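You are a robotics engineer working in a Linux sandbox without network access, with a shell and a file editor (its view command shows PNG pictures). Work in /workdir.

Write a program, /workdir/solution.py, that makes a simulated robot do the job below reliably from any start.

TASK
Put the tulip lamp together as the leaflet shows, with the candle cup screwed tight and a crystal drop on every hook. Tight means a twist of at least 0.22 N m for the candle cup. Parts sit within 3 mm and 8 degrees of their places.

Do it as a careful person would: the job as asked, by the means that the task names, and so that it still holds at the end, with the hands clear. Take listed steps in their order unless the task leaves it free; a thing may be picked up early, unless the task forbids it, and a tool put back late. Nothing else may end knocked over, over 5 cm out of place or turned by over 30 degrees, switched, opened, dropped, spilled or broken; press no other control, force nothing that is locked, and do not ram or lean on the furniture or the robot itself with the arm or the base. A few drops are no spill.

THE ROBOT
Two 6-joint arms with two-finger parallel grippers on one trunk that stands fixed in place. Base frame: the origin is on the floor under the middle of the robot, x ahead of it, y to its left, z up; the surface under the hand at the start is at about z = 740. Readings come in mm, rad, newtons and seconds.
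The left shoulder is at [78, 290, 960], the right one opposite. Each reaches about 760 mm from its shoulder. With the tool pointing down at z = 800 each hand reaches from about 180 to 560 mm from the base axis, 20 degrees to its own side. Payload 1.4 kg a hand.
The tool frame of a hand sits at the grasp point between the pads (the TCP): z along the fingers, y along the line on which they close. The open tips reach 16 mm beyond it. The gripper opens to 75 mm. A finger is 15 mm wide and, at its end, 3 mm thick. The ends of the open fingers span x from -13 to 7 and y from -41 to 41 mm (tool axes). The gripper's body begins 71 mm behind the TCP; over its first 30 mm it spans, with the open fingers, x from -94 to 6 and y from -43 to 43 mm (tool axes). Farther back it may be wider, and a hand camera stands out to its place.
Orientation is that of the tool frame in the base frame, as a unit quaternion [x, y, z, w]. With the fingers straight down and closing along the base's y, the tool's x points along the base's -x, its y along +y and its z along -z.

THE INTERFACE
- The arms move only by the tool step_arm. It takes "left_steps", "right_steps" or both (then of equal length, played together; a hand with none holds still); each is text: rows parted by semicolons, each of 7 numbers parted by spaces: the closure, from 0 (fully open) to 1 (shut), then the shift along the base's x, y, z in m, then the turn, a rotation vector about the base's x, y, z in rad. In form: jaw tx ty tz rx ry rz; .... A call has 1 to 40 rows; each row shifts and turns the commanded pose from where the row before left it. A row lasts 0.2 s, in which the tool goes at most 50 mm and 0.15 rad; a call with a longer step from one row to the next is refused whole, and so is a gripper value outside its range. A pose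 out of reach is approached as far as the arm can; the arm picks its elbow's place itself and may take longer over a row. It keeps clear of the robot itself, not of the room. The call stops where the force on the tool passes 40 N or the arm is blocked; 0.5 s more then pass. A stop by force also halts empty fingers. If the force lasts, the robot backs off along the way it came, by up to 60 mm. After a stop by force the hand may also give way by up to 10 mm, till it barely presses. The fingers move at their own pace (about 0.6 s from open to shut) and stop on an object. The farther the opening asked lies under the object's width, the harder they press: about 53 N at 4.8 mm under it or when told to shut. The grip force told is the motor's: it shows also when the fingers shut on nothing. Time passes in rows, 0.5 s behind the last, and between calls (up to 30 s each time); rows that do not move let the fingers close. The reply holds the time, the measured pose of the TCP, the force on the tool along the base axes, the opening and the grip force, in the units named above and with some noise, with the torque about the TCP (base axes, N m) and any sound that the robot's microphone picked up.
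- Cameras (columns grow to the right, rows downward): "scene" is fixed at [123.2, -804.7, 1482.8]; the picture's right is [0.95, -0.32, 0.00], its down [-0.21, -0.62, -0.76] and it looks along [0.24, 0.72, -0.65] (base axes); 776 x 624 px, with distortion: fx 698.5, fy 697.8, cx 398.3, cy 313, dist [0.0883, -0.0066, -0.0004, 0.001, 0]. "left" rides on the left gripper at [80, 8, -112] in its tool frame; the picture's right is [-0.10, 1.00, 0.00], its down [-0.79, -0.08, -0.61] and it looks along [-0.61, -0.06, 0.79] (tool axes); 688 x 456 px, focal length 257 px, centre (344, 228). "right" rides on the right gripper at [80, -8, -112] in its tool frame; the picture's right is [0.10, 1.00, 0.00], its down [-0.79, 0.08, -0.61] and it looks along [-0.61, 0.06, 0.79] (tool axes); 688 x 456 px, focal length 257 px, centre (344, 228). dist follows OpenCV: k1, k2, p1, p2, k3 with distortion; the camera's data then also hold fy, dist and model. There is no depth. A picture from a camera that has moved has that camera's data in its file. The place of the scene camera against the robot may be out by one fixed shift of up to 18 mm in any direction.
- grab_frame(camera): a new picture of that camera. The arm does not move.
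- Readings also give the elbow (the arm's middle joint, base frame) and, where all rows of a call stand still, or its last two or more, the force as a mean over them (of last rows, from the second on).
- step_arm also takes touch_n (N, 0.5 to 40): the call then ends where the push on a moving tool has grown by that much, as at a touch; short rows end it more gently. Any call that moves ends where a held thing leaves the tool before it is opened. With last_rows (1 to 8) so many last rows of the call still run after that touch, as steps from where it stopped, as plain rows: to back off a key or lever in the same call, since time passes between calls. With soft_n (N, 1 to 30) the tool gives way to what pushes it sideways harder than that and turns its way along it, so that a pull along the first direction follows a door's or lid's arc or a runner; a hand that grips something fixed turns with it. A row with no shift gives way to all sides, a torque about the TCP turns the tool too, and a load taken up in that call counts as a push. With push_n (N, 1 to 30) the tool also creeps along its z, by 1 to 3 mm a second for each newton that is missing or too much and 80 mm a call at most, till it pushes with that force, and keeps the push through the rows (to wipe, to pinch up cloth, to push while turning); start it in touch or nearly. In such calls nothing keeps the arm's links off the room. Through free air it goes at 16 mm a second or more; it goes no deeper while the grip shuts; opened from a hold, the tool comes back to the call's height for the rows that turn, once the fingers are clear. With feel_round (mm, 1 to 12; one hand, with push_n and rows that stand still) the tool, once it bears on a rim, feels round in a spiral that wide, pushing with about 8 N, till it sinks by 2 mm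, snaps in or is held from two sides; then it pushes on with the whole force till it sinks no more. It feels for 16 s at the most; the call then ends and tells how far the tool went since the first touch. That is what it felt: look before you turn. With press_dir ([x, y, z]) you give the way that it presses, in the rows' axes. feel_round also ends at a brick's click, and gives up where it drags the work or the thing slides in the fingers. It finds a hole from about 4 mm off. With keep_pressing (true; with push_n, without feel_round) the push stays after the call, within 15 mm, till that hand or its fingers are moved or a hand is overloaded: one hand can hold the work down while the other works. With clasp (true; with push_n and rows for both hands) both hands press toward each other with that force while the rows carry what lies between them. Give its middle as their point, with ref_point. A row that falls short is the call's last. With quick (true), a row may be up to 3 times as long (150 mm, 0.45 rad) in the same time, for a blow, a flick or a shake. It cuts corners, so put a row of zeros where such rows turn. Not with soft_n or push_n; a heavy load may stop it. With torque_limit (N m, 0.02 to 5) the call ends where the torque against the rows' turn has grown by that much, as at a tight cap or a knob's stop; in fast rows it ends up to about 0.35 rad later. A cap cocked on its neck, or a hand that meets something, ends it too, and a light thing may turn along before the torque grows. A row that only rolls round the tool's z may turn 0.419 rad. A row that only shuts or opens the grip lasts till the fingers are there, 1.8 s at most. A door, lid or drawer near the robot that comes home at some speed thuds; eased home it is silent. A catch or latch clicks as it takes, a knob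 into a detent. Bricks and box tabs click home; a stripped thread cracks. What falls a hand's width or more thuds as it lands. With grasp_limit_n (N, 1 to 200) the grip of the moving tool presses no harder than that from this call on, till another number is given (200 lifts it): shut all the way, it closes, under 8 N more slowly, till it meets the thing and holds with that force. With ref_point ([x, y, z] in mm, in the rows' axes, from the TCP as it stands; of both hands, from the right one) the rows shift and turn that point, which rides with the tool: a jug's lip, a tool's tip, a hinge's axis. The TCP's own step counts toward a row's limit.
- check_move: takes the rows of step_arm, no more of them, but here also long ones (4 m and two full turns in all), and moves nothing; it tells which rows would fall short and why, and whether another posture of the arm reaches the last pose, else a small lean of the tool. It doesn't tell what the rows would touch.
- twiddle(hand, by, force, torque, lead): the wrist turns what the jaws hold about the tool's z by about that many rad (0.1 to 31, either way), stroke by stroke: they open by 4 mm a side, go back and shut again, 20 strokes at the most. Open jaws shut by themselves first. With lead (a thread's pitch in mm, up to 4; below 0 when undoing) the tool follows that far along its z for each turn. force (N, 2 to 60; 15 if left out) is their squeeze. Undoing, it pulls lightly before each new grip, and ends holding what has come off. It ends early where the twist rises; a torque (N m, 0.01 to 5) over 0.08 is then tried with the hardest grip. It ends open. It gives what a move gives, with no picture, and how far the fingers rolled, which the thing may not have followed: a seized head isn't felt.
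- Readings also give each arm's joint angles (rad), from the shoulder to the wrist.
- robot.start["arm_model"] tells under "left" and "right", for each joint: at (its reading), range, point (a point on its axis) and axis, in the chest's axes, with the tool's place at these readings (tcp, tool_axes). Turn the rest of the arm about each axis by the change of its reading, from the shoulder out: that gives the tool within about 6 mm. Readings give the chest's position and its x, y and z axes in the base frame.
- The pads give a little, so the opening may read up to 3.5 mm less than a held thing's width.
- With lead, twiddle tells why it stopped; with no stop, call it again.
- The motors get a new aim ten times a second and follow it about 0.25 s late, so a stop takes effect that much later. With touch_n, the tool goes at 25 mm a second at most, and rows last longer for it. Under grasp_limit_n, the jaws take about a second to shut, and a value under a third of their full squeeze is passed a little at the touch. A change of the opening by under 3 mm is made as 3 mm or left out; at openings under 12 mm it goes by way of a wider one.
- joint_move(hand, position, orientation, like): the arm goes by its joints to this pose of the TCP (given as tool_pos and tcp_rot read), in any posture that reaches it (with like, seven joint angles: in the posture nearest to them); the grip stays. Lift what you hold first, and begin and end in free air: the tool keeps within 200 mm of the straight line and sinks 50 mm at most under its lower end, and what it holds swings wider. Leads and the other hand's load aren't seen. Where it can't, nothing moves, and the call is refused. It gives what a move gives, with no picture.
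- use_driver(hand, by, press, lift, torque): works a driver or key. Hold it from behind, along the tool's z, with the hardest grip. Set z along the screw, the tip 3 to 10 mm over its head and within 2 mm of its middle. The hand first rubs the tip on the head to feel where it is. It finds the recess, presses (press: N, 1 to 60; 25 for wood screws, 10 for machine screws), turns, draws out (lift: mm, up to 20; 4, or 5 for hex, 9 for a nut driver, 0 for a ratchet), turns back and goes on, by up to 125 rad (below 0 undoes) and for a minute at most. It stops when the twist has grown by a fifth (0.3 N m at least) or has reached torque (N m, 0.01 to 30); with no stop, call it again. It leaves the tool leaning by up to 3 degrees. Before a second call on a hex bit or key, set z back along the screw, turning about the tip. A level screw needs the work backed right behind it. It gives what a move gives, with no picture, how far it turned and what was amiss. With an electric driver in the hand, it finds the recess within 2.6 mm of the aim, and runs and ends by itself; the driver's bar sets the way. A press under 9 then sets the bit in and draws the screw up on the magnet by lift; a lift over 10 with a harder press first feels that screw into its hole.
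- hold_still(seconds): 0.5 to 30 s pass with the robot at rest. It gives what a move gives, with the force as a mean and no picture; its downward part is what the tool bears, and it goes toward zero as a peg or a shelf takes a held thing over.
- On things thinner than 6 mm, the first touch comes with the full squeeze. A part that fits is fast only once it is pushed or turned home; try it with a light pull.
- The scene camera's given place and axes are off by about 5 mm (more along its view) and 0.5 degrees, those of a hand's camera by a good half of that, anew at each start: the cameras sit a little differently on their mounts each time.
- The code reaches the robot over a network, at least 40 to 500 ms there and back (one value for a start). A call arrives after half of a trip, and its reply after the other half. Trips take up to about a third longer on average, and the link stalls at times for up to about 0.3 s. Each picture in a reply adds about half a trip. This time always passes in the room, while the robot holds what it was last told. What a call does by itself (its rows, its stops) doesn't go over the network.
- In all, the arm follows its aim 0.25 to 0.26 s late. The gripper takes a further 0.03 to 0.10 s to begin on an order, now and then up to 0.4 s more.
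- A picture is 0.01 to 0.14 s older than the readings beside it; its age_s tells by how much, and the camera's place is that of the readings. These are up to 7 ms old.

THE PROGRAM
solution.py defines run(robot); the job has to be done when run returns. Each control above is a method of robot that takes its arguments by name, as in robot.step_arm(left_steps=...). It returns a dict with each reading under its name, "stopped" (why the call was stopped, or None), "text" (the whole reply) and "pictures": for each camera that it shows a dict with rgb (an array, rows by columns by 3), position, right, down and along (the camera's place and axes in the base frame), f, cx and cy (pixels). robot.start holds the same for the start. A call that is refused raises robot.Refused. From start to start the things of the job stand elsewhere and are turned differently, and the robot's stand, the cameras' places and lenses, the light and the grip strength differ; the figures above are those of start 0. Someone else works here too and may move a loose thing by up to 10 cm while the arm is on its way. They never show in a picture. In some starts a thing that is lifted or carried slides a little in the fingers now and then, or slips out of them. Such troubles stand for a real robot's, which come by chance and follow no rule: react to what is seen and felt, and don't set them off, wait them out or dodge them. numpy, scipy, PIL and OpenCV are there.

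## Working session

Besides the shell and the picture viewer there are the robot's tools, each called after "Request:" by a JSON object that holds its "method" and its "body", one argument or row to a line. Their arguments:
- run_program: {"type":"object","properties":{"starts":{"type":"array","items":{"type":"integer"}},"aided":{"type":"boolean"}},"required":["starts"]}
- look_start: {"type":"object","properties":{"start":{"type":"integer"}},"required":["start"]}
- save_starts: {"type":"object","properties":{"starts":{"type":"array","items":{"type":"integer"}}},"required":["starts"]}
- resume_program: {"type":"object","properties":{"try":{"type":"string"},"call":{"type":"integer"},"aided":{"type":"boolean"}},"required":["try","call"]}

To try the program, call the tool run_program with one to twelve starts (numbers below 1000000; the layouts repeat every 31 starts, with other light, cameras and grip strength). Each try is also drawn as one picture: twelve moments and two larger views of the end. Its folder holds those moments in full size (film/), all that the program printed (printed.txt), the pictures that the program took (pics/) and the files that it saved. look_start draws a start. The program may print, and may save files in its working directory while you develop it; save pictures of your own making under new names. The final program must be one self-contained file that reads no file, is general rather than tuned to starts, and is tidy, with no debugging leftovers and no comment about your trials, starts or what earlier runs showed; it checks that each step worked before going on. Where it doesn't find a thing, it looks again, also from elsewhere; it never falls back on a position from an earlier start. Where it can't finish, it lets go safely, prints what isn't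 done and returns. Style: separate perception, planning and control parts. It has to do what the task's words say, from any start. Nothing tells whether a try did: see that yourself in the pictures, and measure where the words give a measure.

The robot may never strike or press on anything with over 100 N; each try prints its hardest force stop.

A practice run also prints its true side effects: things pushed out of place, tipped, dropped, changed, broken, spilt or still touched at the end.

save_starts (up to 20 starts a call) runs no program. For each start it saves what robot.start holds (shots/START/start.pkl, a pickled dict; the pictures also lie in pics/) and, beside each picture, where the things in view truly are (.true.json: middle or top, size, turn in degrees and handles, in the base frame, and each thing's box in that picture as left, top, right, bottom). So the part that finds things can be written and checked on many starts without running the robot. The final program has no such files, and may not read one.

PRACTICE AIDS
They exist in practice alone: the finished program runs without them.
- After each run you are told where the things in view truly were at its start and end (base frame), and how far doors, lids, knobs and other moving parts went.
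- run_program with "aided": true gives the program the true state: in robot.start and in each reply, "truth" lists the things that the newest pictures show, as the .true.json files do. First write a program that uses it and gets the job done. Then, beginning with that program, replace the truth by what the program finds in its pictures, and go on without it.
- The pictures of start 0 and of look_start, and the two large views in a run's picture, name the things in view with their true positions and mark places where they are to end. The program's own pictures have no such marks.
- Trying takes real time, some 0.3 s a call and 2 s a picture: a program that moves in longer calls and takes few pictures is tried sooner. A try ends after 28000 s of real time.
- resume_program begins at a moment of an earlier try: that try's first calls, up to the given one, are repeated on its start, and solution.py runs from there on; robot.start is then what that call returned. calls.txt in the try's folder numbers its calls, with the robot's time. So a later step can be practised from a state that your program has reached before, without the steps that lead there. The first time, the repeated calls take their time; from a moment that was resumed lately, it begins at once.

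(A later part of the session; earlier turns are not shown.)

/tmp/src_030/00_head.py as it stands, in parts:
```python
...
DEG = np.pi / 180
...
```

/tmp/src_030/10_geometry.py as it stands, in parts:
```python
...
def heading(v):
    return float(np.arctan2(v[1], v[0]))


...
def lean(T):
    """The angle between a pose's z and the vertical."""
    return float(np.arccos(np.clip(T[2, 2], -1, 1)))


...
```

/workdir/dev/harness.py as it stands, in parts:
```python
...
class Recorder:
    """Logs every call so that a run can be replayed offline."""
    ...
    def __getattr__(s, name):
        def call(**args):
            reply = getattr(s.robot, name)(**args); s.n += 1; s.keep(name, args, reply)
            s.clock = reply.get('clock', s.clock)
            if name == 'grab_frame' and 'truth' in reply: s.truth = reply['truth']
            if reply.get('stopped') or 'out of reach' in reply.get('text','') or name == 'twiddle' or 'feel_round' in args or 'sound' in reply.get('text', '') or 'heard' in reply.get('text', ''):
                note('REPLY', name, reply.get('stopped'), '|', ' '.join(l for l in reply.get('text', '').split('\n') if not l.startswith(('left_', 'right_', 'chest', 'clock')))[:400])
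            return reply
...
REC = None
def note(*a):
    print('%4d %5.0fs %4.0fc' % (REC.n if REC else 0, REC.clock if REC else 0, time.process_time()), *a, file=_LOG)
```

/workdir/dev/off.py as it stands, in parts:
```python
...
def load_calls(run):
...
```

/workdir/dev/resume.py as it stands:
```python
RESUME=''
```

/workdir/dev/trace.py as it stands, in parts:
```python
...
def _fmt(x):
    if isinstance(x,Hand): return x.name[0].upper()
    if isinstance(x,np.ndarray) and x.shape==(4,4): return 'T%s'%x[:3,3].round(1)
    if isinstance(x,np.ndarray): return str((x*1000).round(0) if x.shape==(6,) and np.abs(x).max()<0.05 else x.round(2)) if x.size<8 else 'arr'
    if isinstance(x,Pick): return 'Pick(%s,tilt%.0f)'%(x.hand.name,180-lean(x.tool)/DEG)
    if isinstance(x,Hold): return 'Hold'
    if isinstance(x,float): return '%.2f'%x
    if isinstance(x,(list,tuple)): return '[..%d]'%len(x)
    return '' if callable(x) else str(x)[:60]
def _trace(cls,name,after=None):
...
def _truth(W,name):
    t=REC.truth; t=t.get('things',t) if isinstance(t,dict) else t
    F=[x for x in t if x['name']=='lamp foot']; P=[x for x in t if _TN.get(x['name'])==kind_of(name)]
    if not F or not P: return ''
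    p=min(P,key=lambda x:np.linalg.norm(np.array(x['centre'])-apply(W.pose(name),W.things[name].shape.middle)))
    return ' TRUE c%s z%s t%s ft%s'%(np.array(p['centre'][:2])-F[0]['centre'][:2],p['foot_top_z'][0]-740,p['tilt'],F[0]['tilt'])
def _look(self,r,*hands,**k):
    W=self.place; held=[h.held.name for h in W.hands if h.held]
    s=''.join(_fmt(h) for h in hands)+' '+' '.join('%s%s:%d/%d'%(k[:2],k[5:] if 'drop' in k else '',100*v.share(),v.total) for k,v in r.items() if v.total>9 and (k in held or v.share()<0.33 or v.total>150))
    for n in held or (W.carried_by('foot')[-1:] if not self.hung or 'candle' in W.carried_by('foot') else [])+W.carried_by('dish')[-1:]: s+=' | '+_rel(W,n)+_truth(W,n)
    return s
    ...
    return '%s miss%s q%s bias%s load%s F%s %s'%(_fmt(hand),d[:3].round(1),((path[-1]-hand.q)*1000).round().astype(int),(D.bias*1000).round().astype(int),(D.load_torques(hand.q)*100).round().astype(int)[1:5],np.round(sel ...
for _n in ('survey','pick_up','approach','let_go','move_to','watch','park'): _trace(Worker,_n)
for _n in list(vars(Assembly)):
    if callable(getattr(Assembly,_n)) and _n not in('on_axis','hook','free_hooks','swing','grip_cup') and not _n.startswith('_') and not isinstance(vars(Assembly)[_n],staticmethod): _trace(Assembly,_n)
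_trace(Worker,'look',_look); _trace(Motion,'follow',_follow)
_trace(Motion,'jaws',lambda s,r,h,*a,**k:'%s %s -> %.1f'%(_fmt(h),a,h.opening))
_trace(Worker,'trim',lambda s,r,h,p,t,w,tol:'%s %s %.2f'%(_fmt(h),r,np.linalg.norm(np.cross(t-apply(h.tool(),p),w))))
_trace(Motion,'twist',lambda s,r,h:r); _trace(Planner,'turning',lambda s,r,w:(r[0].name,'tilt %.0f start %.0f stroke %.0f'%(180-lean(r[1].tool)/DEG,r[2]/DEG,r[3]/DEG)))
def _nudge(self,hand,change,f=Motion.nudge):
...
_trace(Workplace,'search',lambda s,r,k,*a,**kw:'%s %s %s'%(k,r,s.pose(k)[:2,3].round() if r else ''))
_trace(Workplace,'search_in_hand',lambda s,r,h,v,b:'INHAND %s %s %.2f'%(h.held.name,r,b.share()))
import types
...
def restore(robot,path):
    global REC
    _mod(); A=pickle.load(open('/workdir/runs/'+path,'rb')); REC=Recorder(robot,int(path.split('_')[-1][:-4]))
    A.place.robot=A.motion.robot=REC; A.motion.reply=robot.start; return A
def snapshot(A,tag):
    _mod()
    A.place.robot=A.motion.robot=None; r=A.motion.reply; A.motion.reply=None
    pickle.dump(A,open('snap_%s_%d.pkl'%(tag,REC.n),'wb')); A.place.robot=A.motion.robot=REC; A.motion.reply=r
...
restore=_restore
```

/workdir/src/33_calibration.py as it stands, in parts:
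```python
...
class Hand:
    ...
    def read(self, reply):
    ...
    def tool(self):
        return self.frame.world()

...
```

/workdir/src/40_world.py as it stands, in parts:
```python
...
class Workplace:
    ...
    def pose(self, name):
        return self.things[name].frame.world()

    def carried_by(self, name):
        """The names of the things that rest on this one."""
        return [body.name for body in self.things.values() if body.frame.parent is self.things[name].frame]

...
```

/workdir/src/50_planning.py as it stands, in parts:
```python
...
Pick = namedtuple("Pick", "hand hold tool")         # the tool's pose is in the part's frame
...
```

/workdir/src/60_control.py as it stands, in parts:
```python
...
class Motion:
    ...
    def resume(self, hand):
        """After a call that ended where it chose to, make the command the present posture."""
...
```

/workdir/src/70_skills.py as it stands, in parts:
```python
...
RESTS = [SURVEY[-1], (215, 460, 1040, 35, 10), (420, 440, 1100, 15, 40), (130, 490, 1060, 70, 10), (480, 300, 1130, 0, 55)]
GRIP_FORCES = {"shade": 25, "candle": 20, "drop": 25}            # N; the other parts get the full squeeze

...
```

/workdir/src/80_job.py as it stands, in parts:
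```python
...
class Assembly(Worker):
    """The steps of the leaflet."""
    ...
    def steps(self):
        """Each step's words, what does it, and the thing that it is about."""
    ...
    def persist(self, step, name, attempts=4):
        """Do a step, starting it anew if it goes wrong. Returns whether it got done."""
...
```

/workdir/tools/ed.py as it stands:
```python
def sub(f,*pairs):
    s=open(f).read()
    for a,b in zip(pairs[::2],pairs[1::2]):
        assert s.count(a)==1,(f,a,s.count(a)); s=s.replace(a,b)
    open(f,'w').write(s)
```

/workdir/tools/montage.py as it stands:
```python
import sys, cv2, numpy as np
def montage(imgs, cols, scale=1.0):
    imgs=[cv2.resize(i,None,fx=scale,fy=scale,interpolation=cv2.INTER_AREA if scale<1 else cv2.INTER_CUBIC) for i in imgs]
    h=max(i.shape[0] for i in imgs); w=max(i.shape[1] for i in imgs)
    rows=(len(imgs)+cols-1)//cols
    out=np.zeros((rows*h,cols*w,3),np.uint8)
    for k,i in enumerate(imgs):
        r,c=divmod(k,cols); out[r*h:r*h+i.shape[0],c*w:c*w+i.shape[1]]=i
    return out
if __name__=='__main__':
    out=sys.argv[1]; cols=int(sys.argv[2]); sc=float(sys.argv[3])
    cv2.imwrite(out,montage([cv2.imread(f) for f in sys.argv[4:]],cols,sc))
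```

```bash
cd /workdir; cat > dev/p_job.py <<'E'
_print=print
def print(*a,**k):
    if 'file' not in k: note('PRINT',*a)
    _print(*a,**k)
def run(robot):
    global REC
    first=0
    if RESUME: A=restore(robot,RESUME); first=int(RESUME.split('snap_s')[1].split('_')[0])
    else: REC=robot=Recorder(robot); A=Assembly(robot)
    try:
        for k,(words,step,name) in enumerate(A.steps()):
            if k<first: continue
            if k>0: snapshot(A,'s%d'%k)
            if k==STOP: return
            if not A.persist(step,name): print('Not done:',words); break
        else: print('The lamp is together.')
        A.persist(A.leave,None,2)
    except Exception: note(traceback.format_exc()); _print('CRASH')
E
cat > mk.sh <<'E'
#!/bin/bash
# [STOP=step] mk.sh [snapshot path under runs/]: dev build
cd /workdir; echo "RESUME='$1'; STOP=${STOP:-99}" > dev/resume.py; ./build.sh dev/harness.py dev/trace.py dev/p_job.py dev/resume.py $EXTRA
E
python3 - <<'E'
import sys; sys.path.insert(0,'tools')
from ed import sub
sub('dev/trace.py',"if not self.hung or 'candle'","if not W.carried_by('dish') or 'candle'",
"('survey','pick_up','approach','let_go','move_to','watch','park')","('survey','pick_up','approach','let_go','move_to','watch','park','seek','put_aside','back_out','views_from')",
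"('on_axis','hook','free_hooks','swing','grip_cup')","('on_axis','swing','grip_cup','look_at_lamp','sits','steps','persist')",
"lambda s,r,h,p,t,w,tol:'%s %s %.2f'%(_fmt(h),r,","lambda s,r,h,p,t,w,tol,**k:'%s %.2f'%(_fmt(h),",
"lambda s,r,w:(r[0].name","lambda s,r,w:r and (r[0].name",
"    if isinstance(x,Hold): return 'Hold'","    if isinstance(x,Hold): return 'Hold'\n    if isinstance(x,Errand): return x.name\n    if isinstance(x,Way): return 'Way%.1f'%x.cost",
"'Pick(%s,tilt%.0f)'%(x.hand.name,180-lean(x.tool)/DEG)","'Pick(%s,tilt%.0f,az%.0f)'%(x.hand.name,180-lean(x.tool)/DEG,heading(x.hold.tool[:,2])/DEG)",
"    for n in held or (","    if 'foot' not in W.things: return s\n    for n in held or (",
"    t=REC.truth; t=t.get","    t=REC.truth or []; t=t.get",
"_trace(Workplace,'search_in_hand'","_trace(Workplace,'relocate',lambda s,r,k,*a,**kw:'%s %s %s'%(k,r,s.pose(k)[:3,3].round()))\n_trace(Workplace,'search_in_hand'")
sub('dev/harness.py',"or 'sound' in reply.get('text', '') or 'heard' in reply.get('text', '')","or 'sound' in reply.get('text', '') or 'heard' in reply.get('text', '') or 'microph' in reply.get('text', '')")
E
cat > tools/why <<'E'
#!/bin/bash
# why runprefix: the troubles of each try
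for d in /workdir/runs/$1*; do echo "$(basename $d): $(tail -1 $d/log.txt | tr -s ' ' | cut -c1-20)"; grep -E 'REPLY|INHAND|PRINT|relocate|search .* True|Error' $d/log.txt | awk 'NR==1{p=$1} {if($1>26 || $4=="PRINT") print "   " $0}' | tr -s ' ' | cut -c1-${W:-150} | head -${N:-10}; done
E
./mk.sh
```

```text
2716 solution.py
```

Request:
{"method": "run_program", "body": {
  "starts": [93,94,98,101,106,117,112,105],
  "aided": true
}}

```text
start 93: the program ran to its end; ended at 1125 s after 566 calls; force stops 0; side effects: none; picture: runs/031_start93/film.png
truly, at the start (base frame, mm): lamp foot middle [500.0, 42.0, 816.0], turned -99.0 degrees; lamp stem middle [265.0, 216.0, 790.0], turned 54.0 degrees; drip dish middle [273.0, 32.0, 747.0], turned 25.0 degrees; crystal drop middle [390.0, -151.0, 782.0], turned -19.0 degrees; crystal drop middle [368.0, -218.0, 782.0], turned -19.0 degrees; crystal drop middle [345.0, -284.0, 782.0], turned -19.0 degrees; crystal drop middle [457.0, -174.0, 782.0], turned -19.0 degrees; crystal drop middle [434.0, -240.0, 782.0], turned -19.0 degrees; crystal drop middle [412.0, -306.0, 782.0], turned -19.0 degrees; stub candle middle [252.0, 338.0, 780.0], turned 146.0 degrees; tulip shade middle [543.0, 195.0, 801.0], turned -86.0 degrees; candle cup middle [420.0, 181.0, 760.0], turned -102.0 degrees; prism rack middle [401.0, -229.0, 754.0], turned -109.0 degrees; candle block middle [360.0, 340.0, 752.0], turned -90.0 degrees; leaflet middle [639.0, -342.0, 873.0], turned -91.0 degrees
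truly, at the end (base frame, mm): lamp foot middle [450.0, 68.0, 816.0], turned -156.0 degrees; lamp stem middle [450.0, 68.0, 820.0], turned -53.0 degrees; drip dish middle [450.0, 68.0, 877.0], turned 39.0 degrees; crystal drop middle [495.0, 105.0, 839.0], turned -140.0 degrees; crystal drop middle [504.0, 48.0, 839.0], turned 163.0 degrees; crystal drop middle [459.0, 11.0, 839.0], turned 101.0 degrees; crystal drop middle [405.0, 31.0, 839.0], turned 39.0 degrees; crystal drop middle [396.0, 89.0, 839.0], turned -20.0 degrees; crystal drop middle [441.0, 126.0, 839.0], turned -81.0 degrees; stub candle middle [450.0, 68.0, 943.0], turned 16.0 degrees; tulip shade middle [588.0, 159.0, 779.0], turned -111.0 degrees; candle cup middle [450.0, 68.0, 900.0], turned -169.0 degrees; candle block middle [360.0, 340.0, 752.0], turned -90.0 degrees; prism rack middle [401.0, -229.0, 754.0], turned -109.0 degrees; leaflet middle [639.0, -342.0, 873.0], turned -91.0 degrees
Trouble: the shade slipped out
Trouble: the shade is nowhere to be seen
Trouble: the shade is nowhere to be seen
Trouble: the shade is nowhere to be seen
Not done: put the shade in

start 94: the program ran to its end; ended at 1057 s after 505 calls; force stops 0; side effects: none; picture: runs/031_start94/film.png
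truly, at the start (base frame, mm): lamp foot middle [564.0, -89.0, 816.0], turned 173.0 degrees; lamp stem middle [483.0, 98.0, 790.0], turned 134.0 degrees; drip dish middle [330.0, 28.0, 747.0], turned -111.0 degrees; crystal drop middle [364.0, -190.0, 782.0], turned 4.0 degrees; crystal drop middle [368.0, -260.0, 782.0], turned 4.0 degrees; crystal drop middle [373.0, -330.0, 782.0], turned 4.0 degrees; crystal drop middle [434.0, -186.0, 782.0], turned 4.0 degrees; crystal drop middle [438.0, -256.0, 782.0], turned 4.0 degrees; crystal drop middle [443.0, -326.0, 782.0], turned 4.0 degrees; stub candle middle [448.0, 284.0, 780.0], turned 117.0 degrees; tulip shade middle [548.0, 395.0, 801.0], turned -6.0 degrees; candle cup middle [519.0, 21.0, 760.0], turned -176.0 degrees; prism rack middle [403.0, -258.0, 754.0], turned -86.0 degrees; candle block middle [410.0, 390.0, 752.0], turned -90.0 degrees; leaflet middle [771.0, -214.0, 873.0], turned -89.0 degrees
truly, at the end (base frame, mm): lamp foot middle [340.0, 220.0, 816.0], turned 100.0 degrees; lamp stem middle [339.0, 219.0, 820.0], turned 32.0 degrees; drip dish middle [339.0, 219.0, 877.0], turned 145.0 degrees; crystal drop middle [387.0, 186.0, 839.0], turned 149.0 degrees; crystal drop middle [392.0, 244.0, 839.0], turned -154.0 degrees; crystal drop middle [344.0, 277.0, 839.0], turned -94.0 degrees; crystal drop middle [292.0, 253.0, 839.0], turned -34.0 degrees; crystal drop middle [287.0, 195.0, 839.0], turned 27.0 degrees; crystal drop middle [335.0, 162.0, 839.0], turned 86.0 degrees; stub candle middle [339.0, 220.0, 943.0], turned 19.0 degrees; tulip shade middle [341.0, 220.0, 964.0], turned -61.0 degrees; candle cup middle [340.0, 220.0, 900.0], turned -49.0 degrees; candle block middle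 [410.0, 390.0, 752.0], turned -90.0 degrees; prism rack middle [404.0, -258.0, 754.0], turned -86.0 degrees
Trouble: the shade isn't where it was
The lamp is together.

start 98: the program ran to its end; ended at 1016 s after 480 calls; force stops 0; side effects: none; picture: runs/031_start98/film.png
truly, at the start (base frame, mm): lamp foot middle [654.0, 14.0, 816.0], turned -11.0 degrees; lamp stem middle [467.0, 322.0, 790.0], turned 135.0 degrees; drip dish middle [491.0, 148.0, 747.0], turned -1.0 degrees; crystal drop middle [473.0, -238.0, 782.0], turned -6.0 degrees; crystal drop middle [465.0, -308.0, 782.0], turned -6.0 degrees; crystal drop middle [457.0, -377.0, 782.0], turned -6.0 degrees; crystal drop middle [542.0, -246.0, 782.0], turned -6.0 degrees; crystal drop middle [535.0, -315.0, 782.0], turned -6.0 degrees; crystal drop middle [527.0, -385.0, 782.0], turned -6.0 degrees; stub candle middle [659.0, 202.0, 780.0], turned 6.0 degrees; tulip shade middle [811.0, 266.0, 801.0], turned 31.0 degrees; candle cup middle [462.0, -10.0, 760.0], turned 3.0 degrees; prism rack middle [500.0, -311.0, 754.0], turned -96.0 degrees
truly, at the end (base frame, mm): lamp foot middle [472.0, -115.0, 816.0], turned -32.0 degrees; lamp stem middle [472.0, -115.0, 820.0], turned 84.0 degrees; drip dish middle [472.0, -115.0, 877.0], turned -20.0 degrees; crystal drop middle [463.0, -58.0, 839.0], turned -77.0 degrees; crystal drop middle [481.0, -172.0, 839.0], turned 102.0 degrees; crystal drop middle [527.0, -135.0, 839.0], turned 162.0 degrees; crystal drop middle [418.0, -94.0, 839.0], turned -21.0 degrees; crystal drop middle [428.0, -152.0, 839.0], turned 39.0 degrees; crystal drop middle [517.0, -78.0, 839.0], turned -138.0 degrees; tulip shade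 middle [472.0, -114.0, 964.0], turned 52.0 degrees; candle cup middle [472.0, -115.0, 900.0], turned 14.0 degrees; prism rack middle [500.0, -311.0, 754.0], turned -96.0 degrees; candle block middle [560.0, 340.0, 752.0], turned -90.0 degrees
Trouble: the left hand met something
Trouble: the left hand met something
The lamp is together.

start 101: the program ran to its end; ended at 980 s after 468 calls; force stops 0; side effects: none; picture: runs/031_start101/film.png
truly, at the start (base frame, mm): lamp foot middle [606.0, -233.0, 816.0], turned 71.0 degrees; lamp stem middle [532.0, 56.0, 790.0], turned -83.0 degrees; drip dish middle [391.0, 52.0, 747.0], turned -91.0 degrees; crystal drop middle [357.0, -318.0, 782.0], turned -10.0 degrees; crystal drop middle [345.0, -387.0, 782.0], turned -10.0 degrees; crystal drop middle [332.0, -455.0, 782.0], turned -10.0 degrees; crystal drop middle [426.0, -330.0, 782.0], turned -10.0 degrees; crystal drop middle [413.0, -399.0, 782.0], turned -10.0 degrees; crystal drop middle [401.0, -468.0, 782.0], turned -10.0 degrees; stub candle middle [488.0, 139.0, 780.0], turned -7.0 degrees; tulip shade middle [665.0, 144.0, 801.0], turned -55.0 degrees; candle cup middle [508.0, 342.0, 760.0], turned -180.0 degrees; candle block middle [460.0, 240.0, 752.0], turned -90.0 degrees; prism rack middle [379.0, -393.0, 754.0], turned -100.0 degrees
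truly, at the end (base frame, mm): lamp foot middle [334.0, 195.0, 816.0], turned 21.0 degrees; lamp stem middle [333.0, 195.0, 820.0], turned 161.0 degrees; drip dish middle [334.0, 195.0, 877.0], turned 154.0 degrees; crystal drop middle [329.0, 252.0, 839.0], turned -79.0 degrees; crystal drop middle [382.0, 227.0, 839.0], turned -146.0 degrees; crystal drop middle [386.0, 169.0, 839.0], turned 155.0 degrees; crystal drop middle [338.0, 137.0, 839.0], turned 94.0 degrees; crystal drop middle [285.0, 163.0, 839.0], turned 35.0 degrees; crystal drop middle [282.0, 221.0, 839.0], turned -19.0 degrees; stub candle middle [334.0, 195.0, 943.0], turned 54.0 degrees; tulip shade middle [335.0, 195.0, 964.0], turned -46.0 degrees; candle cup middle [334.0, 195.0, 900.0], turned 9.0 degrees; prism rack middle [379.0, -392.0, 754.0], turned -100.0 degrees; candle block middle [460.0, 240.0, 752.0], turned -90.0 degrees
Trouble: the left arm was stopped on its way
The lamp is together.

start 106: the program ran to its end; ended at 72 s after 34 calls; force stops 0; side effects: ll foot is still touched; picture: runs/031_start106/film.png
truly, at the start (base frame, mm): lamp foot middle [762.0, -322.0, 816.0], turned -99.0 degrees; lamp stem middle [744.0, -202.0, 790.0], turned -5.0 degrees; drip dish middle [698.0, -21.0, 747.0], turned -21.0 degrees; crystal drop middle [497.0, -250.0, 782.0], turned -2.0 degrees; crystal drop middle [494.0, -320.0, 782.0], turned -2.0 degrees; crystal drop middle [492.0, -390.0, 782.0], turned -2.0 degrees; crystal drop middle [567.0, -252.0, 782.0], turned -2.0 degrees; crystal drop middle [564.0, -322.0, 782.0], turned -2.0 degrees; crystal drop middle [561.0, -392.0, 782.0], turned -2.0 degrees; stub candle middle [531.0, 323.0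, 780.0], turned 12.0 degrees; tulip shade middle [536.0, 88.0, 801.0], turned -71.0 degrees; candle cup middle [482.0, -72.0, 760.0], turned 148.0 degrees; prism rack middle [529.0, -321.0, 754.0], turned -92.0 degrees
truly, at the end (base frame, mm): lamp foot middle [731.0, -320.0, 824.0], turned -99.0 degrees; lamp stem middle [744.0, -202.0, 790.0], turned -5.0 degrees; drip dish middle [698.0, -21.0, 747.0], turned -21.0 degrees; crystal drop middle [497.0, -250.0, 782.0], turned -2.0 degrees; crystal drop middle [494.0, -320.0, 782.0], turned -2.0 degrees; crystal drop middle [492.0, -390.0, 782.0], turned -2.0 degrees; crystal drop middle [567.0, -252.0, 782.0], turned -2.0 degrees; crystal drop middle [564.0, -322.0, 782.0], turned -2.0 degrees; crystal drop middle [561.0, -392.0, 782.0], turned -2.0 degrees; stub candle middle [531.0, 323.0, 780.0], turned 12.0 degrees; tulip shade middle [536.0, 88.0, 801.0], turned -71.0 degrees; candle cup middle [482.0, -72.0, 760.0], turned 148.0 degrees; prism rack middle [529.0, -321.0, 754.0], turned -92.0 degrees; leaflet middle [991.0, -381.0, 873.0], turned -88.0 degrees; candle block middle [610.0, 290.0, 752.0], turned -90.0 degrees
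Trouble: the right hand met something
Trouble: the right hand met something
Trouble: the right arm can't reach there
Trouble: the right arm can't reach there
Not done: stand the foot
Trouble: the right arm can't reach there
Trouble: the right arm can't reach there

start 117: the program ran to its end; ended at 1210 s after 517 calls; force stops 0; side effects: none; picture: runs/031_start117/film.png
truly, at the start (base frame, mm): lamp foot middle [496.0, 66.0, 816.0], turned -59.0 degrees; lamp stem middle [411.0, 351.0, 790.0], turned -170.0 degrees; drip dish middle [317.0, 138.0, 747.0], turned 101.0 degrees; crystal drop middle [296.0, -200.0, 782.0], turned 20.0 degrees; crystal drop middle [320.0, -266.0, 782.0], turned 20.0 degrees; crystal drop middle [344.0, -332.0, 782.0], turned 20.0 degrees; crystal drop middle [362.0, -176.0, 782.0], turned 20.0 degrees; crystal drop middle [386.0, -242.0, 782.0], turned 20.0 degrees; crystal drop middle [410.0, -308.0, 782.0], turned 20.0 degrees; stub candle middle [262.0, 352.0, 780.0], turned 133.0 degrees; tulip shade middle [535.0, 333.0, 801.0], turned 174.0 degrees; candle cup middle [289.0, 287.0, 760.0], turned 11.0 degrees; prism rack middle [353.0, -254.0, 754.0], turned -70.0 degrees; candle block middle [410.0, 440.0, 752.0], turned -90.0 degrees
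truly, at the end (base frame, mm): lamp foot middle [385.0, -15.0, 816.0], turned -94.0 degrees; lamp stem middle [385.0, -15.0, 820.0], turned 92.0 degrees; drip dish middle [385.0, -15.0, 877.0], turned 38.0 degrees; crystal drop middle [377.0, 42.0, 839.0], turned -85.0 degrees; crystal drop middle [431.0, 20.0, 839.0], turned -141.0 degrees; crystal drop middle [439.0, -37.0, 839.0], turned 159.0 degrees; crystal drop middle [331.0, 6.0, 839.0], turned -25.0 degrees; crystal drop middle [340.0, -51.0, 839.0], turned 39.0 degrees; crystal drop middle [393.0, -73.0, 839.0], turned 99.0 degrees; stub candle middle [385.0, -15.0, 943.0], turned -1.0 degrees; tulip shade middle [386.0, -15.0, 964.0], turned 159.0 degrees; candle cup middle [385.0, -15.0, 900.0], turned -19.0 degrees; candle block middle [410.0, 440.0, 752.0], turned -90.0 degrees; prism rack middle [354.0, -254.0, 754.0], turned -70.0 degrees
Trouble: the foot isn't where it was put
Trouble: the drop 2 is out of reach
The lamp is together.

start 112: the program ran to its end; ended at 1038 s after 520 calls; force stops 0; side effects: none; picture: runs/031_start112/film.png
truly, at the start (base frame, mm): lamp foot middle [482.0, -119.0, 816.0], turned -93.0 degrees; lamp stem middle [613.0, -176.0, 790.0], turned 144.0 degrees; drip dish middle [557.0, 56.0, 747.0], turned -174.0 degrees; crystal drop middle [378.0, -309.0, 782.0], turned 28.0 degrees; crystal drop middle [411.0, -370.0, 782.0], turned 28.0 degrees; crystal drop middle [445.0, -432.0, 782.0], turned 28.0 degrees; crystal drop middle [440.0, -275.0, 782.0], turned 28.0 degrees; crystal drop middle [473.0, -337.0, 782.0], turned 28.0 degrees; crystal drop middle [506.0, -399.0, 782.0], turned 28.0 degrees; stub candle middle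 [622.0, 303.0, 780.0], turned 173.0 degrees; tulip shade middle [751.0, 110.0, 801.0], turned -144.0 degrees; candle cup middle [388.0, 310.0, 760.0], turned -146.0 degrees; prism rack middle [442.0, -354.0, 754.0], turned -62.0 degrees; candle block middle [510.0, 340.0, 752.0], turned -90.0 degrees
truly, at the end (base frame, mm): lamp foot middle [381.0, 127.0, 816.0], turned -114.0 degrees; lamp stem middle [381.0, 127.0, 820.0], turned 135.0 degrees; drip dish middle [381.0, 127.0, 877.0], turned 164.0 degrees; crystal drop middle [437.0, 111.0, 839.0], turned 165.0 degrees; crystal drop middle [422.0, 167.0, 839.0], turned -135.0 degrees; crystal drop middle [368.0, 183.0, 839.0], turned -68.0 degrees; crystal drop middle [325.0, 143.0, 839.0], turned -13.0 degrees; crystal drop middle [338.0, 87.0, 839.0], turned 58.0 degrees; crystal drop middle [395.0, 71.0, 839.0], turned 103.0 degrees; stub candle middle [381.0, 127.0, 943.0], turned 150.0 degrees; tulip shade middle [382.0, 128.0, 964.0], turned -105.0 degrees; candle cup middle [381.0, 127.0, 900.0], turned -154.0 degrees; prism rack middle [442.0, -353.0, 754.0], turned -62.0 degrees; candle block middle [510.0, 340.0, 752.0], turned -90.0 degrees
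The lamp is together.

start 105: the program ran to its end; ended at 1449 s after 653 calls; force stops 0; side effects: none; picture: runs/031_start105/film.png
truly, at the start (base frame, mm): lamp foot middle [543.0, -15.0, 816.0], turned -105.0 degrees; lamp stem middle [378.0, 201.0, 790.0], turned 13.0 degrees; drip dish middle [361.0, -30.0, 747.0], turned 23.0 degrees; crystal drop middle [385.0, -200.0, 782.0], turned -19.0 degrees; crystal drop middle [362.0, -266.0, 782.0], turned -19.0 degrees; crystal drop middle [339.0, -332.0, 782.0], turned -19.0 degrees; crystal drop middle [451.0, -223.0, 782.0], turned -19.0 degrees; crystal drop middle [428.0, -289.0, 782.0], turned -19.0 degrees; crystal drop middle [405.0, -355.0, 782.0], turned -19.0 degrees; stub candle middle [642.0, 12.0, 780.0], turned 172.0 degrees; tulip shade middle [641.0, 184.0, 801.0], turned 107.0 degrees; candle cup middle [368.0, 313.0, 760.0], turned -29.0 degrees; prism rack middle [395.0, -278.0, 754.0], turned -109.0 degrees; candle block middle [460.0, 340.0, 752.0], turned -90.0 degrees
truly, at the end (base frame, mm): lamp foot middle [404.0, 116.0, 816.0], turned 171.0 degrees; lamp stem middle [404.0, 115.0, 820.0], turned -86.0 degrees; drip dish middle [404.0, 116.0, 877.0], turned -56.0 degrees; crystal drop middle [462.0, 121.0, 839.0], turned -174.0 degrees; crystal drop middle [346.0, 112.0, 839.0], turned 7.0 degrees; crystal drop middle [436.0, 68.0, 839.0], turned 126.0 degrees; crystal drop middle [378.0, 64.0, 839.0], turned 65.0 degrees; crystal drop middle [371.0, 164.0, 839.0], turned -55.0 degrees; crystal drop middle [429.0, 168.0, 839.0], turned -114.0 degrees; stub candle middle [404.0, 116.0, 943.0], turned -164.0 degrees; tulip shade middle [681.0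, 218.0, 779.0], turned 76.0 degrees; candle cup middle [404.0, 116.0, 900.0], turned -90.0 degrees; prism rack middle [395.0, -278.0, 754.0], turned -109.0 degrees; candle block middle [460.0, 340.0, 752.0], turned -90.0 degrees
Trouble: the candle doesn't go on
Trouble: the shade slipped out
Trouble: the shade is nowhere to be seen
Trouble: the shade is nowhere to be seen
Trouble: the shade is nowhere to be seen
Not done: put the shade in
```

```bash
cd /workdir
W=230 N=8 tools/why 031
```

```text
031_start101:  468 980s 164c follo
 197 441s 62c REPLY step_arm None | left hand out of reach, approached as far as the arm can: row 9 (row 9: the arm can't take that pose from this posture; short by 19.0 mm and 0.07 rad) left joints allow a turn about the tool's z
 198 442s 62c PRINT Trouble: the left arm was stopped on its way
 206 450s 65c search foot True [335. 197.]
 206 450s 65c relocate foot True [335. 197. 740.]
 464 968s 164c PRINT The lamp is together.
031_start105:  653 1449s 252c foll
 41 82s 18c search foot True [541. -20.]
 41 82s 18c search shade True [641. 179.]
 41 82s 19c search dish True [358. -34.]
 41 82s 22c search rack True [ 391. -282.]
 41 82s 29c search leaflet True [ 787. -354.]
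 41 82s 29c search stem True [377. 198.]
 41 82s 30c search cup True [368. 310.]
 41 82s 32c search block True [460. 336.]
031_start106:  34 72s 21c PRINT Tr
 31 66s 21c REPLY step_arm stopped in row 10 (right hand): the arm was blocked; the commanded pose is now the measured one | right joints allow a turn about the tool's z of: [2.094, -1.92] stops so far: 1 stopped in row 10 (right 
 32 67s 21c PRINT Trouble: the right hand met something
 33 71s 21c REPLY step_arm stopped in row 12 (right hand): the arm was blocked; the commanded pose is now the measured one | right joints allow a turn about the tool's z of: [2.094, -1.92] stops so far: 2 stopped in row 12 (right 
 34 72s 21c PRINT Trouble: the right hand met something
 34 72s 21c PRINT Trouble: the right arm can't reach there
 34 72s 21c PRINT Trouble: the right arm can't reach there
 34 72s 21c PRINT Not done: stand the foot
 34 72s 21c PRINT Trouble: the right arm can't reach there
031_start112:  520 1038s 325c foll
 41 74s 18c search foot True [ 483. -121.]
 41 74s 19c search shade True [755. 106.]
 41 74s 20c search dish True [559. 54.]
 41 74s 23c search rack True [ 441. -358.]
 41 74s 30c search leaflet True [ 863. -314.]
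 41 74s 30c search stem True [ 613. -180.]
 41 74s 31c search cup True [391. 309.]
 41 74s 34c search block True [514. 339.]
031_start117:  517 1210s 265c foll
 41 82s 18c search foot True [497. 68.]
 41 82s 18c search shade True [535. 336.]
 41 82s 19c search dish True [318. 140.]
 41 82s 23c search rack True [ 355. -253.]
 41 82s 30c search leaflet True [ 723. -264.]
 41 82s 30c search stem True [411. 353.]
 41 82s 31c search cup True [289. 289.]
 41 82s 34c search block True [409. 442.]
031_start93:  566 1125s 209c foll
 432 884s 175c REPLY step_arm stopped in row 8 (left hand): the held thing left the tool; the commanded pose is now the measured one | left joints allow a turn about the tool's z of: [3.316, -0.873] stopped in row 8 (left hand): t
 433 885s 175c PRINT Trouble: the shade slipped out
 441 899s 178c relocate shade False [541. 201. 774.]
 459 930s 183c relocate shade False [541. 201. 774.]
 477 962s 187c relocate shade False [541. 201. 774.]
 477 962s 187c PRINT Trouble: the shade is nowhere to be seen
 484 976s 189c relocate shade False [541. 201. 774.]
 502 1007s 194c relocate shade False [541. 201. 774.]
031_start94:  505 1057s 323c foll
 41 75s 18c search foot True [564. -87.]
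 41 75s 18c search shade True [544. 397.]
 41 75s 19c search dish True [329. 29.]
 41 75s 23c search rack True [ 404. -257.]
 41 75s 30c search leaflet True [ 769. -210.]
 41 75s 31c search stem True [482. 100.]
 41 75s 31c search cup True [517. 22.]
 41 75s 34c search block True [405. 390.]
031_start98:  480 1015s 235c foll
 31 80s 55c REPLY step_arm stopped in row 10 (left hand): the arm was blocked; the commanded pose is now the measured one | left joints allow a turn about the tool's z of: [2.094, -1.92] stops so far: 1 stopped in row 10 (left han
 32 81s 55c PRINT Trouble: the left hand met something
 33 84s 55c REPLY step_arm stopped in row 10 (left hand): the arm was blocked; the commanded pose is now the measured one | left joints allow a turn about the tool's z of: [2.094, -1.92] stops so far: 2 stopped in row 10 (left han
 34 85s 55c PRINT Trouble: the left hand met something
 412 897s 220c search_in_hand INHAND candle False 0.39
 415 899s 220c search_in_hand INHAND candle False 0.43
 419 904s 221c search_in_hand INHAND candle False 0.33
 476 1003s 235c PRINT The lamp is together.
```

```bash
cd /workdir; for s in 93 105; do grep -n -B12 -A2 'shade slipped' runs/031_start$s/log.txt | grep -v nudge | sed 's/| drop . eye.*//; s/ bias.*F\[/ F[/' | cut -c1-210 | head -16; echo; done; W=220 tools/lg 031_start106 26 | head -20
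```

```text
508- 424   868s  174c  bring shade
509- 424   868s  174c   pick_up shade
510- 424   868s  175c    approach shade Pick(left,tilt28,az-33) [..1]
511- 425   871s  175c     jaws L (26,) -> 25.8
512- 426   875s  175c     follow L miss[-1.6 -2.1 -2.2] q[4 4 2 4 0 6] F[-1 -1  0] 
513- 427   875s  175c     look L fo:59/237 sh:71/228 di:76/155 | candle[ -0.1   0.  162.9] lean0.4 TRUE c[0. 0.] z163.0 t0 ft0 
514- 428   878s  175c     follow L miss[-2.2 -1.6 -0.7] q[ 3 -3  7  1  1  7] F[ 1  0 -1] 
515- 429   878s  175c     look L fo:60/203 sh:70/244 | candle[ -0.1   0.  162.9] lean0.4 TRUE c[0. 0.] z163.0 t0 ft0 
516- 430   880s  175c     follow L miss[ 0.5 -0.9  0.8] q[ 2 -1 -1 -1  1  1] F[0 0 0] 
517- 430   880s  175c     trim L 1.26
518- 431   882s  175c    jaws L (0, 25) -> 3.1
519- 432   884s  175c REPLY step_arm stopped in row 8 (left hand): the held thing left the tool; the commanded pose is now the measured one | left joints allow a turn about the tool's z of: [3.316, -0.873] stop
520: 433   885s  175c     !! follow the shade slipped out
521: 433   885s  175c    !! pick_up the shade slipped out
522: 433   885s  175c   !! bring the shade slipped out
523: 433   885s  175c  !! fit the shade slipped out

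593- 510  1154s  216c     look L fo:78/258 sh:72/222 di:75/169 | candle[  0.7   0.4 161.6] lean0.2 TRUE c[0. 0.] z163.0 t0 ft0 
594- 511  1157s  216c     follow L miss[0.5 2.1 2.8] q[ -5   3 -17  20  -4  -8] F[0 0 0] 
595- 512  1157s  217c     look L sh:69/247 | candle[  0.7   0.4 161.6] lean0.2 TRUE c[0. 0.] z163.0 t0 ft0 
596- 513  1159s  217c     follow L miss[3.9 1.9 6. ] q[ -5  -2 -16   5  -3  -1] F[-1  0  0] 
598- 514  1161s  217c     trim L 0.60
599- 515  1164s  217c    jaws L (0, 25) -> 4.8
600- 516  1166s  217c    follow L miss[ 8.8 -0.2 10.2] q[ -1  -5 -20 -16  -1   0] F[-1  0 -2] 
601- 517  1166s  217c    look L fo:76/199 sh:68/210 | shade[227.8  71.4  21.7] lean1.3 TRUE c[227.  73.] z19.0 t2 ft0
602- 517  1166s  217c   park R [..14]
603- 518  1171s  217c    follow R miss[-1.7  0.4  2.1] q[ -8  -3  -6  13 -10  -8] F[0 0 0] 
604- 519  1174s  217c REPLY step_arm stopped in row 6 (left hand): the held thing left the tool; the commanded pose is now the measured one | left joints allow a turn about the tool's z of: [3.84, -0.349] stopp
605: 520  1175s  217c    !! follow the shade slipped out
606: 520  1175s  217c   !! bring the shade slipped out
607: 520  1175s  217c  !! fit the shade slipped out
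608: 520  1175s  217c PRINT Trouble: the shade slipped out
609- 520  1175s  217c recover shade

  33    71s   21c REPLY step_arm stopped in row 12 (right hand): the arm was blocked; the commanded pose is now the measured one | right joints allow a turn about the tool's z of: [2.094, -1.92] stops so far: 2 stopped i
  34    72s   21c   follow R miss[ 9.4 -0.3 30.3] q[  1 -33  -8 -32   3   0] F[-5 -1 -7] stopped in row 12 (right hand): the arm was blocked; the commanded pose is now the measured one
  34    72s   21c   !! back_out the right hand met something
  34    72s   21c  !! recover the right hand met something
  34    72s   21c PRINT Trouble: the right hand met something
  34    72s   21c recover foot
  34    72s   21c  back_out
  34    72s   21c   !! back_out the right arm can't reach there
  34    72s   21c  !! recover the right arm can't reach there
  34    72s   21c PRINT Trouble: the right arm can't reach there
  34    72s   21c recover foot
  34    72s   21c  back_out
  34    72s   21c   !! back_out the right arm can't reach there
  34    72s   21c  !! recover the right arm can't reach there
  34    72s   21c PRINT Trouble: the right arm can't reach there
  34    72s   21c PRINT Not done: stand the foot
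  34    72s   21c leave
  34    72s   21c  back_out
  34    72s   21c   !! back_out the right arm can't reach there
  34    72s   21c  !! leave the right arm can't reach there
```

```bash
cd /workdir; grep -v nudge runs/031_start106/log.txt | sed -n '/set_foot/,/back_out/p' | cut -c1-230; grep -v nudge runs/031_start98/log.txt | sed -n '/set_foot/,/fit stem/p' | grep -E 'follow|look|approach' | cut -c1-200 | head -14; for d in runs/031* runs/030_start6[45]; do grep -A12 'approach shade' $d/log.txt | grep -E 'approach shade|jaws . \(0' | tr -s ' ' | cut -d' ' -f5- | tr '\n' ' '; grep -A16 'approach shade' $d/log.txt | grep -o '| shade.*' | head -1; echo; done
```

```text
  23    31s   15c set_foot
  23    31s   15c  turning ('left', 'tilt 0 start 450 stroke 210')
  23    31s   21c  move_to foot [470. 225. 740.]
  23    31s   21c   pick_up foot None
  23    31s   21c    approach foot Pick(right,tilt60,az0) [..1]
  24    52s   21c     jaws R (45,) -> 44.6
  25    57s   21c     follow R miss[ 3.2  1.1 -0.2] q[  3  13 -22   5   4   2] bias[ 0  6 -3  1  2  0] load[0 0 0 0] F[-2  0  0] 
  26    57s   21c     look R fo:61/229 le:54/163
  27    60s   21c     follow R miss[0.8 1.1 0.5] q[ 2  0  2 -7  0  1] bias[ 0  6 -2 -1  2  0] load[0 0 0 0] F[4 0 0] 
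  28    60s   21c     look R fo:60/282 le:61/165
  29    62s   21c     follow R miss[1.5 0.9 0.1] q[ 1  6 -9 -2 -3  1] bias[ 0  8 -6 -2  2  0] load[0 0 0 0] F[-2  0  0] 
  29    62s   21c     trim R 1.06
  30    64s   21c    jaws R (0, 200) -> 7.6
  31    66s   21c REPLY step_arm stopped in row 10 (right hand): the arm was blocked; the commanded pose is now the measured one | right joints allow a turn about the tool's z of: [2.094, -1.92] stops so far: 1 stopped in row 10 (
  32    67s   21c    follow R miss[13.1  0.2 24.2] q[  1 -16  -4 -67   0   1] bias[ 0  8 -6 -2  2  0] load[459 289 115   2] F[-3  0 -6] stopped in row 10 (right hand): the arm was blocked; the commanded pose is now the measured on
  32    67s   21c    !! pick_up the right hand met something
  32    67s   21c   !! move_to the right hand met something
  32    67s   21c  !! set_foot the right hand met something
  32    67s   21c PRINT Trouble: the right hand met something
  32    67s   21c recover foot
  32    67s   21c  back_out
  23    34s   55c    approach foot Pick(left,tilt60,az0) [..1]
  25    70s   55c     follow L miss[ 1.7 -2.1  0.2] q[  1   8 -14   5  -2   1] bias[ 0  3 -3  4  0  1] load[0 0 0 0] F[ 0 -1  1] 
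  26    70s   55c     look L fo:48/238
  27    73s   55c     follow L miss[ 0.1 -1.9 -1.8] q[ 2  7 -8  3 -2  2] bias[ 0  5 -6  5 -1  2] load[0 0 0 0] F[-2  1  0] 
  28    73s   55c     look L fo:61/280
  29    76s   55c     follow L miss[-1.  -0.9 -1. ] q[ 2 -1  6 -5  0  5] bias[ 1  5 -4  3 -1  4] load[0 0 0 0] F[0 0 0] 
  32    81s   55c    follow L miss[11.  -6.8 23.4] q[  0 -14  -7 -63  -4  -1] bias[ 1  5 -4  3 -1  4] load[430 284 117  -8] F[-2  2 -7] stopped in row 10 (left hand): the arm was blocked; the commande
  34    85s   55c   follow L miss[11.9 -6.4 24.6] q[  0 -16 -13 -55   2   0] bias[ 1  5 -4  3 -1  4] load[418 274 104  -9] F[-1  0 -7] stopped in row 10 (left hand): the arm was blocked; the commanded
  35    88s   55c   follow L miss[-0.9  0.8 -0.7] q[ 0 -2  5  2  2  1] bias[ 1  4 -2  4 -1  4] load[419 277 105  -9] F[ 2  0 -6] 
  37    88s   56c  look LR fo:57/360 | foot[0. 0. 0.] lean0.0 TRUE c[0. 0.] z37.0 t9 ft9
  38    96s   56c   follow L miss[-0.1 -0.3 -1.2] q[ 3  3 -1  2  5  0] bias[ 2  5 -3  5  1  4] load[264 255 127   5] F[ 0 -1 -6] 
  39    96s   57c   look L fo:60/254 le:20/47 | foot[0. 0. 0.] lean0.0 TRUE c[0. 0.] z28.0 t0 ft0
  40    98s   57c   follow L miss[-0.3 -0.3 -1.3] q[  0   3   5 -10  -2   0] bias[ 2  5 -3  1  1  4] load[264 254 127   4] F[ 0  2 -6] 
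  41   100s   57c   follow L miss[-4.7 -1.2 -4.7] q[ 0 -2  9 12  3 -1] bias[ 2  5 -3  1  1  4] load[268 235 129   4] F[-1  1 -2] 
approach shade Pick(left,tilt28,az-33) [..1] jaws L (0, 25) -> 2.6 | shade[328.4 -44.7  27. ] lean0.5 TRUE c[327. -49.] z25.0 t1 ft0

approach shade Pick(left,tilt28,az-33) [..1] jaws L (0, 25) -> 4.8 | shade[227.8  71.4  21.7] lean1.3 TRUE c[227.  73.] z19.0 t2 ft0


approach shade Pick(left,tilt50,az-0) [..1] jaws L (0, 25) -> 1.3 approach shade Pick(left,tilt28,az-33) [..1] jaws L (0, 25) -> 5.4 | shade[407.2 -28.5  21.4] lean25.5 TRUE c[382. -18.] z-5.0 t26 ft0

approach shade Pick(left,tilt28,az-33) [..1] jaws L (0, 25) -> 4.9 | shade[146.8 351.3  28.3] lean1.7 TRUE c[146. 350.] z25.0 t3 ft0

approach shade Pick(left,tilt28,az-33) [..1] jaws L (0, 25) -> 3.1 
approach shade Pick(left,tilt28,az-33) [..1] approach shade Pick(left,tilt28,az33) [..1] jaws L (0, 25) -> 1.4 | shade[252.3 149.4  28.3] lean2.3 TRUE c[253. 147.] z24.0 t3 ft0

approach shade Pick(left,tilt50,az0) [..1] jaws L (0, 25) -> 2.6 approach shade Pick(right,tilt28,az-33) [..1] jaws R (0, 25) -> 4.4 | shade[370.4 374.1  15.1] lean24.0 TRUE c[349. 380.] z-12.0 t24 ft0

approach shade Pick(left,tilt28) jaws L (0, 25) -> 3.4 | shade[308.  117.5  24.5] lean1.3 TRUE c[311. 114.] z22.0 t2 ft0

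approach shade Pick(left,tilt28) jaws L (0, 25) -> 2.9 | shade[204.3 279.3  22.8] lean2.2 TRUE c[205. 285.] z18.0 t3 ft0
```

```bash
cd /workdir; python3 dev/ov.py 031_start93 2.5 2 429,shade,110 427,shade,110; cp view/m.png view/a.png; python3 dev/ov.py 031_start105 2.5 2 512,shade,110 517,shade,110; python3 tools/montage.py view/m.png 1 1 view/a.png view/m.png
```

```text
(no output)
```

View /workdir/view/m.png

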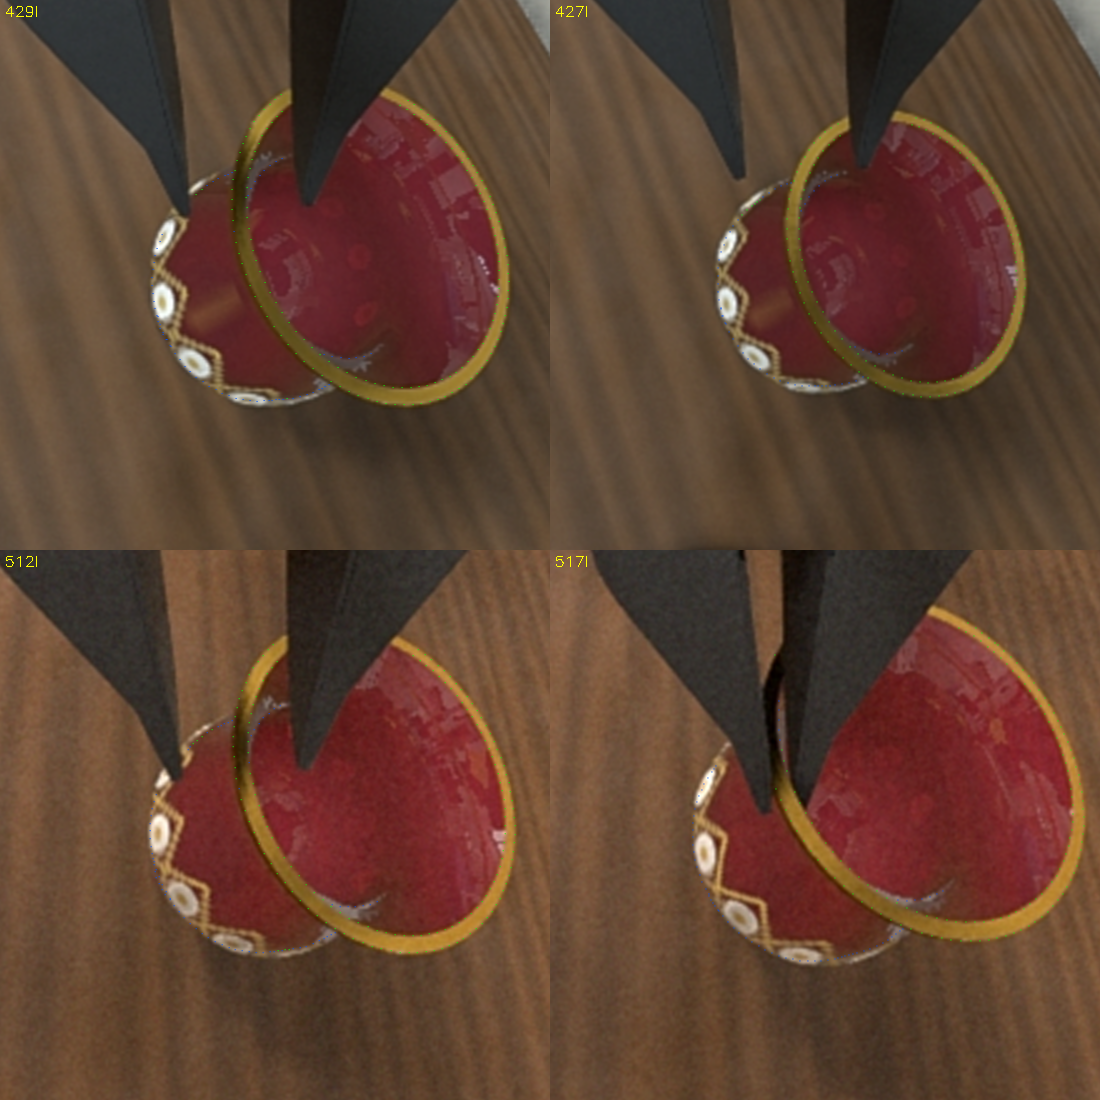

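```bash
cd /workdir; ls runs/031_start93/snap_s13* runs/031_start105/snap_s1[23]*; python3 - <<'E'
exec(open('dev/off.py').read())
for s in (93,105):
    C=load_calls('runs/031_start%d'%s)
    for n,name,a,r in C[::-1]:
        t=r.get('truth'); t=t.get('things',t) if isinstance(t,dict) else t
        x=[x for x in t or [] if x['name']=='tulip shade']
        if x: print(s,n,x[0]); break
    print([(n,r['left_opening'],r['left_gripper_force']) for n,name,a,r in C if (s==93 and 430<n<434) or (s==105 and 514<n<521)])
E
grep -h "INHAND.*True" runs/03[01]*/log.txt | head; sed -i 's/GRIP_FORCES = {"shade": 25, "candle": 20, "drop": 25} /GRIP_FORCES = {"candle": 20, "drop": 25}              /' src/70_skills.py; ./mk.sh 031_start93/$(basename runs/031_start93/snap_s13*)
```

```text
runs/031_start105/snap_s12_403.pkl
runs/031_start105/snap_s13_507.pkl
runs/031_start93/snap_s13_424.pkl
93 566 {'name': 'tulip shade', 'centre': [588.0, 159.0, 779.0], 'size': [88.0, 84.0, 122.0], 'yaw': -111.0, 'tilt': 88, 'foot_top_z': [722.0, 837.0]}
[(431, 3.1, 27.1), (432, 0.0, 40.8), (433, 0.0, 40.4)]
105 653 {'name': 'tulip shade', 'centre': [681.0, 218.0, 779.0], 'size': [88.0, 84.0, 122.0], 'yaw': 76.0, 'tilt': 88, 'foot_top_z': [722.0, 837.0]}
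  84   138s   25c     search_in_hand INHAND dish True 0.40
2716 solution.pyTraceback (most recent call last):
  File "<stdin>", line 8, in <module>
KeyError: 'left_opening'
```

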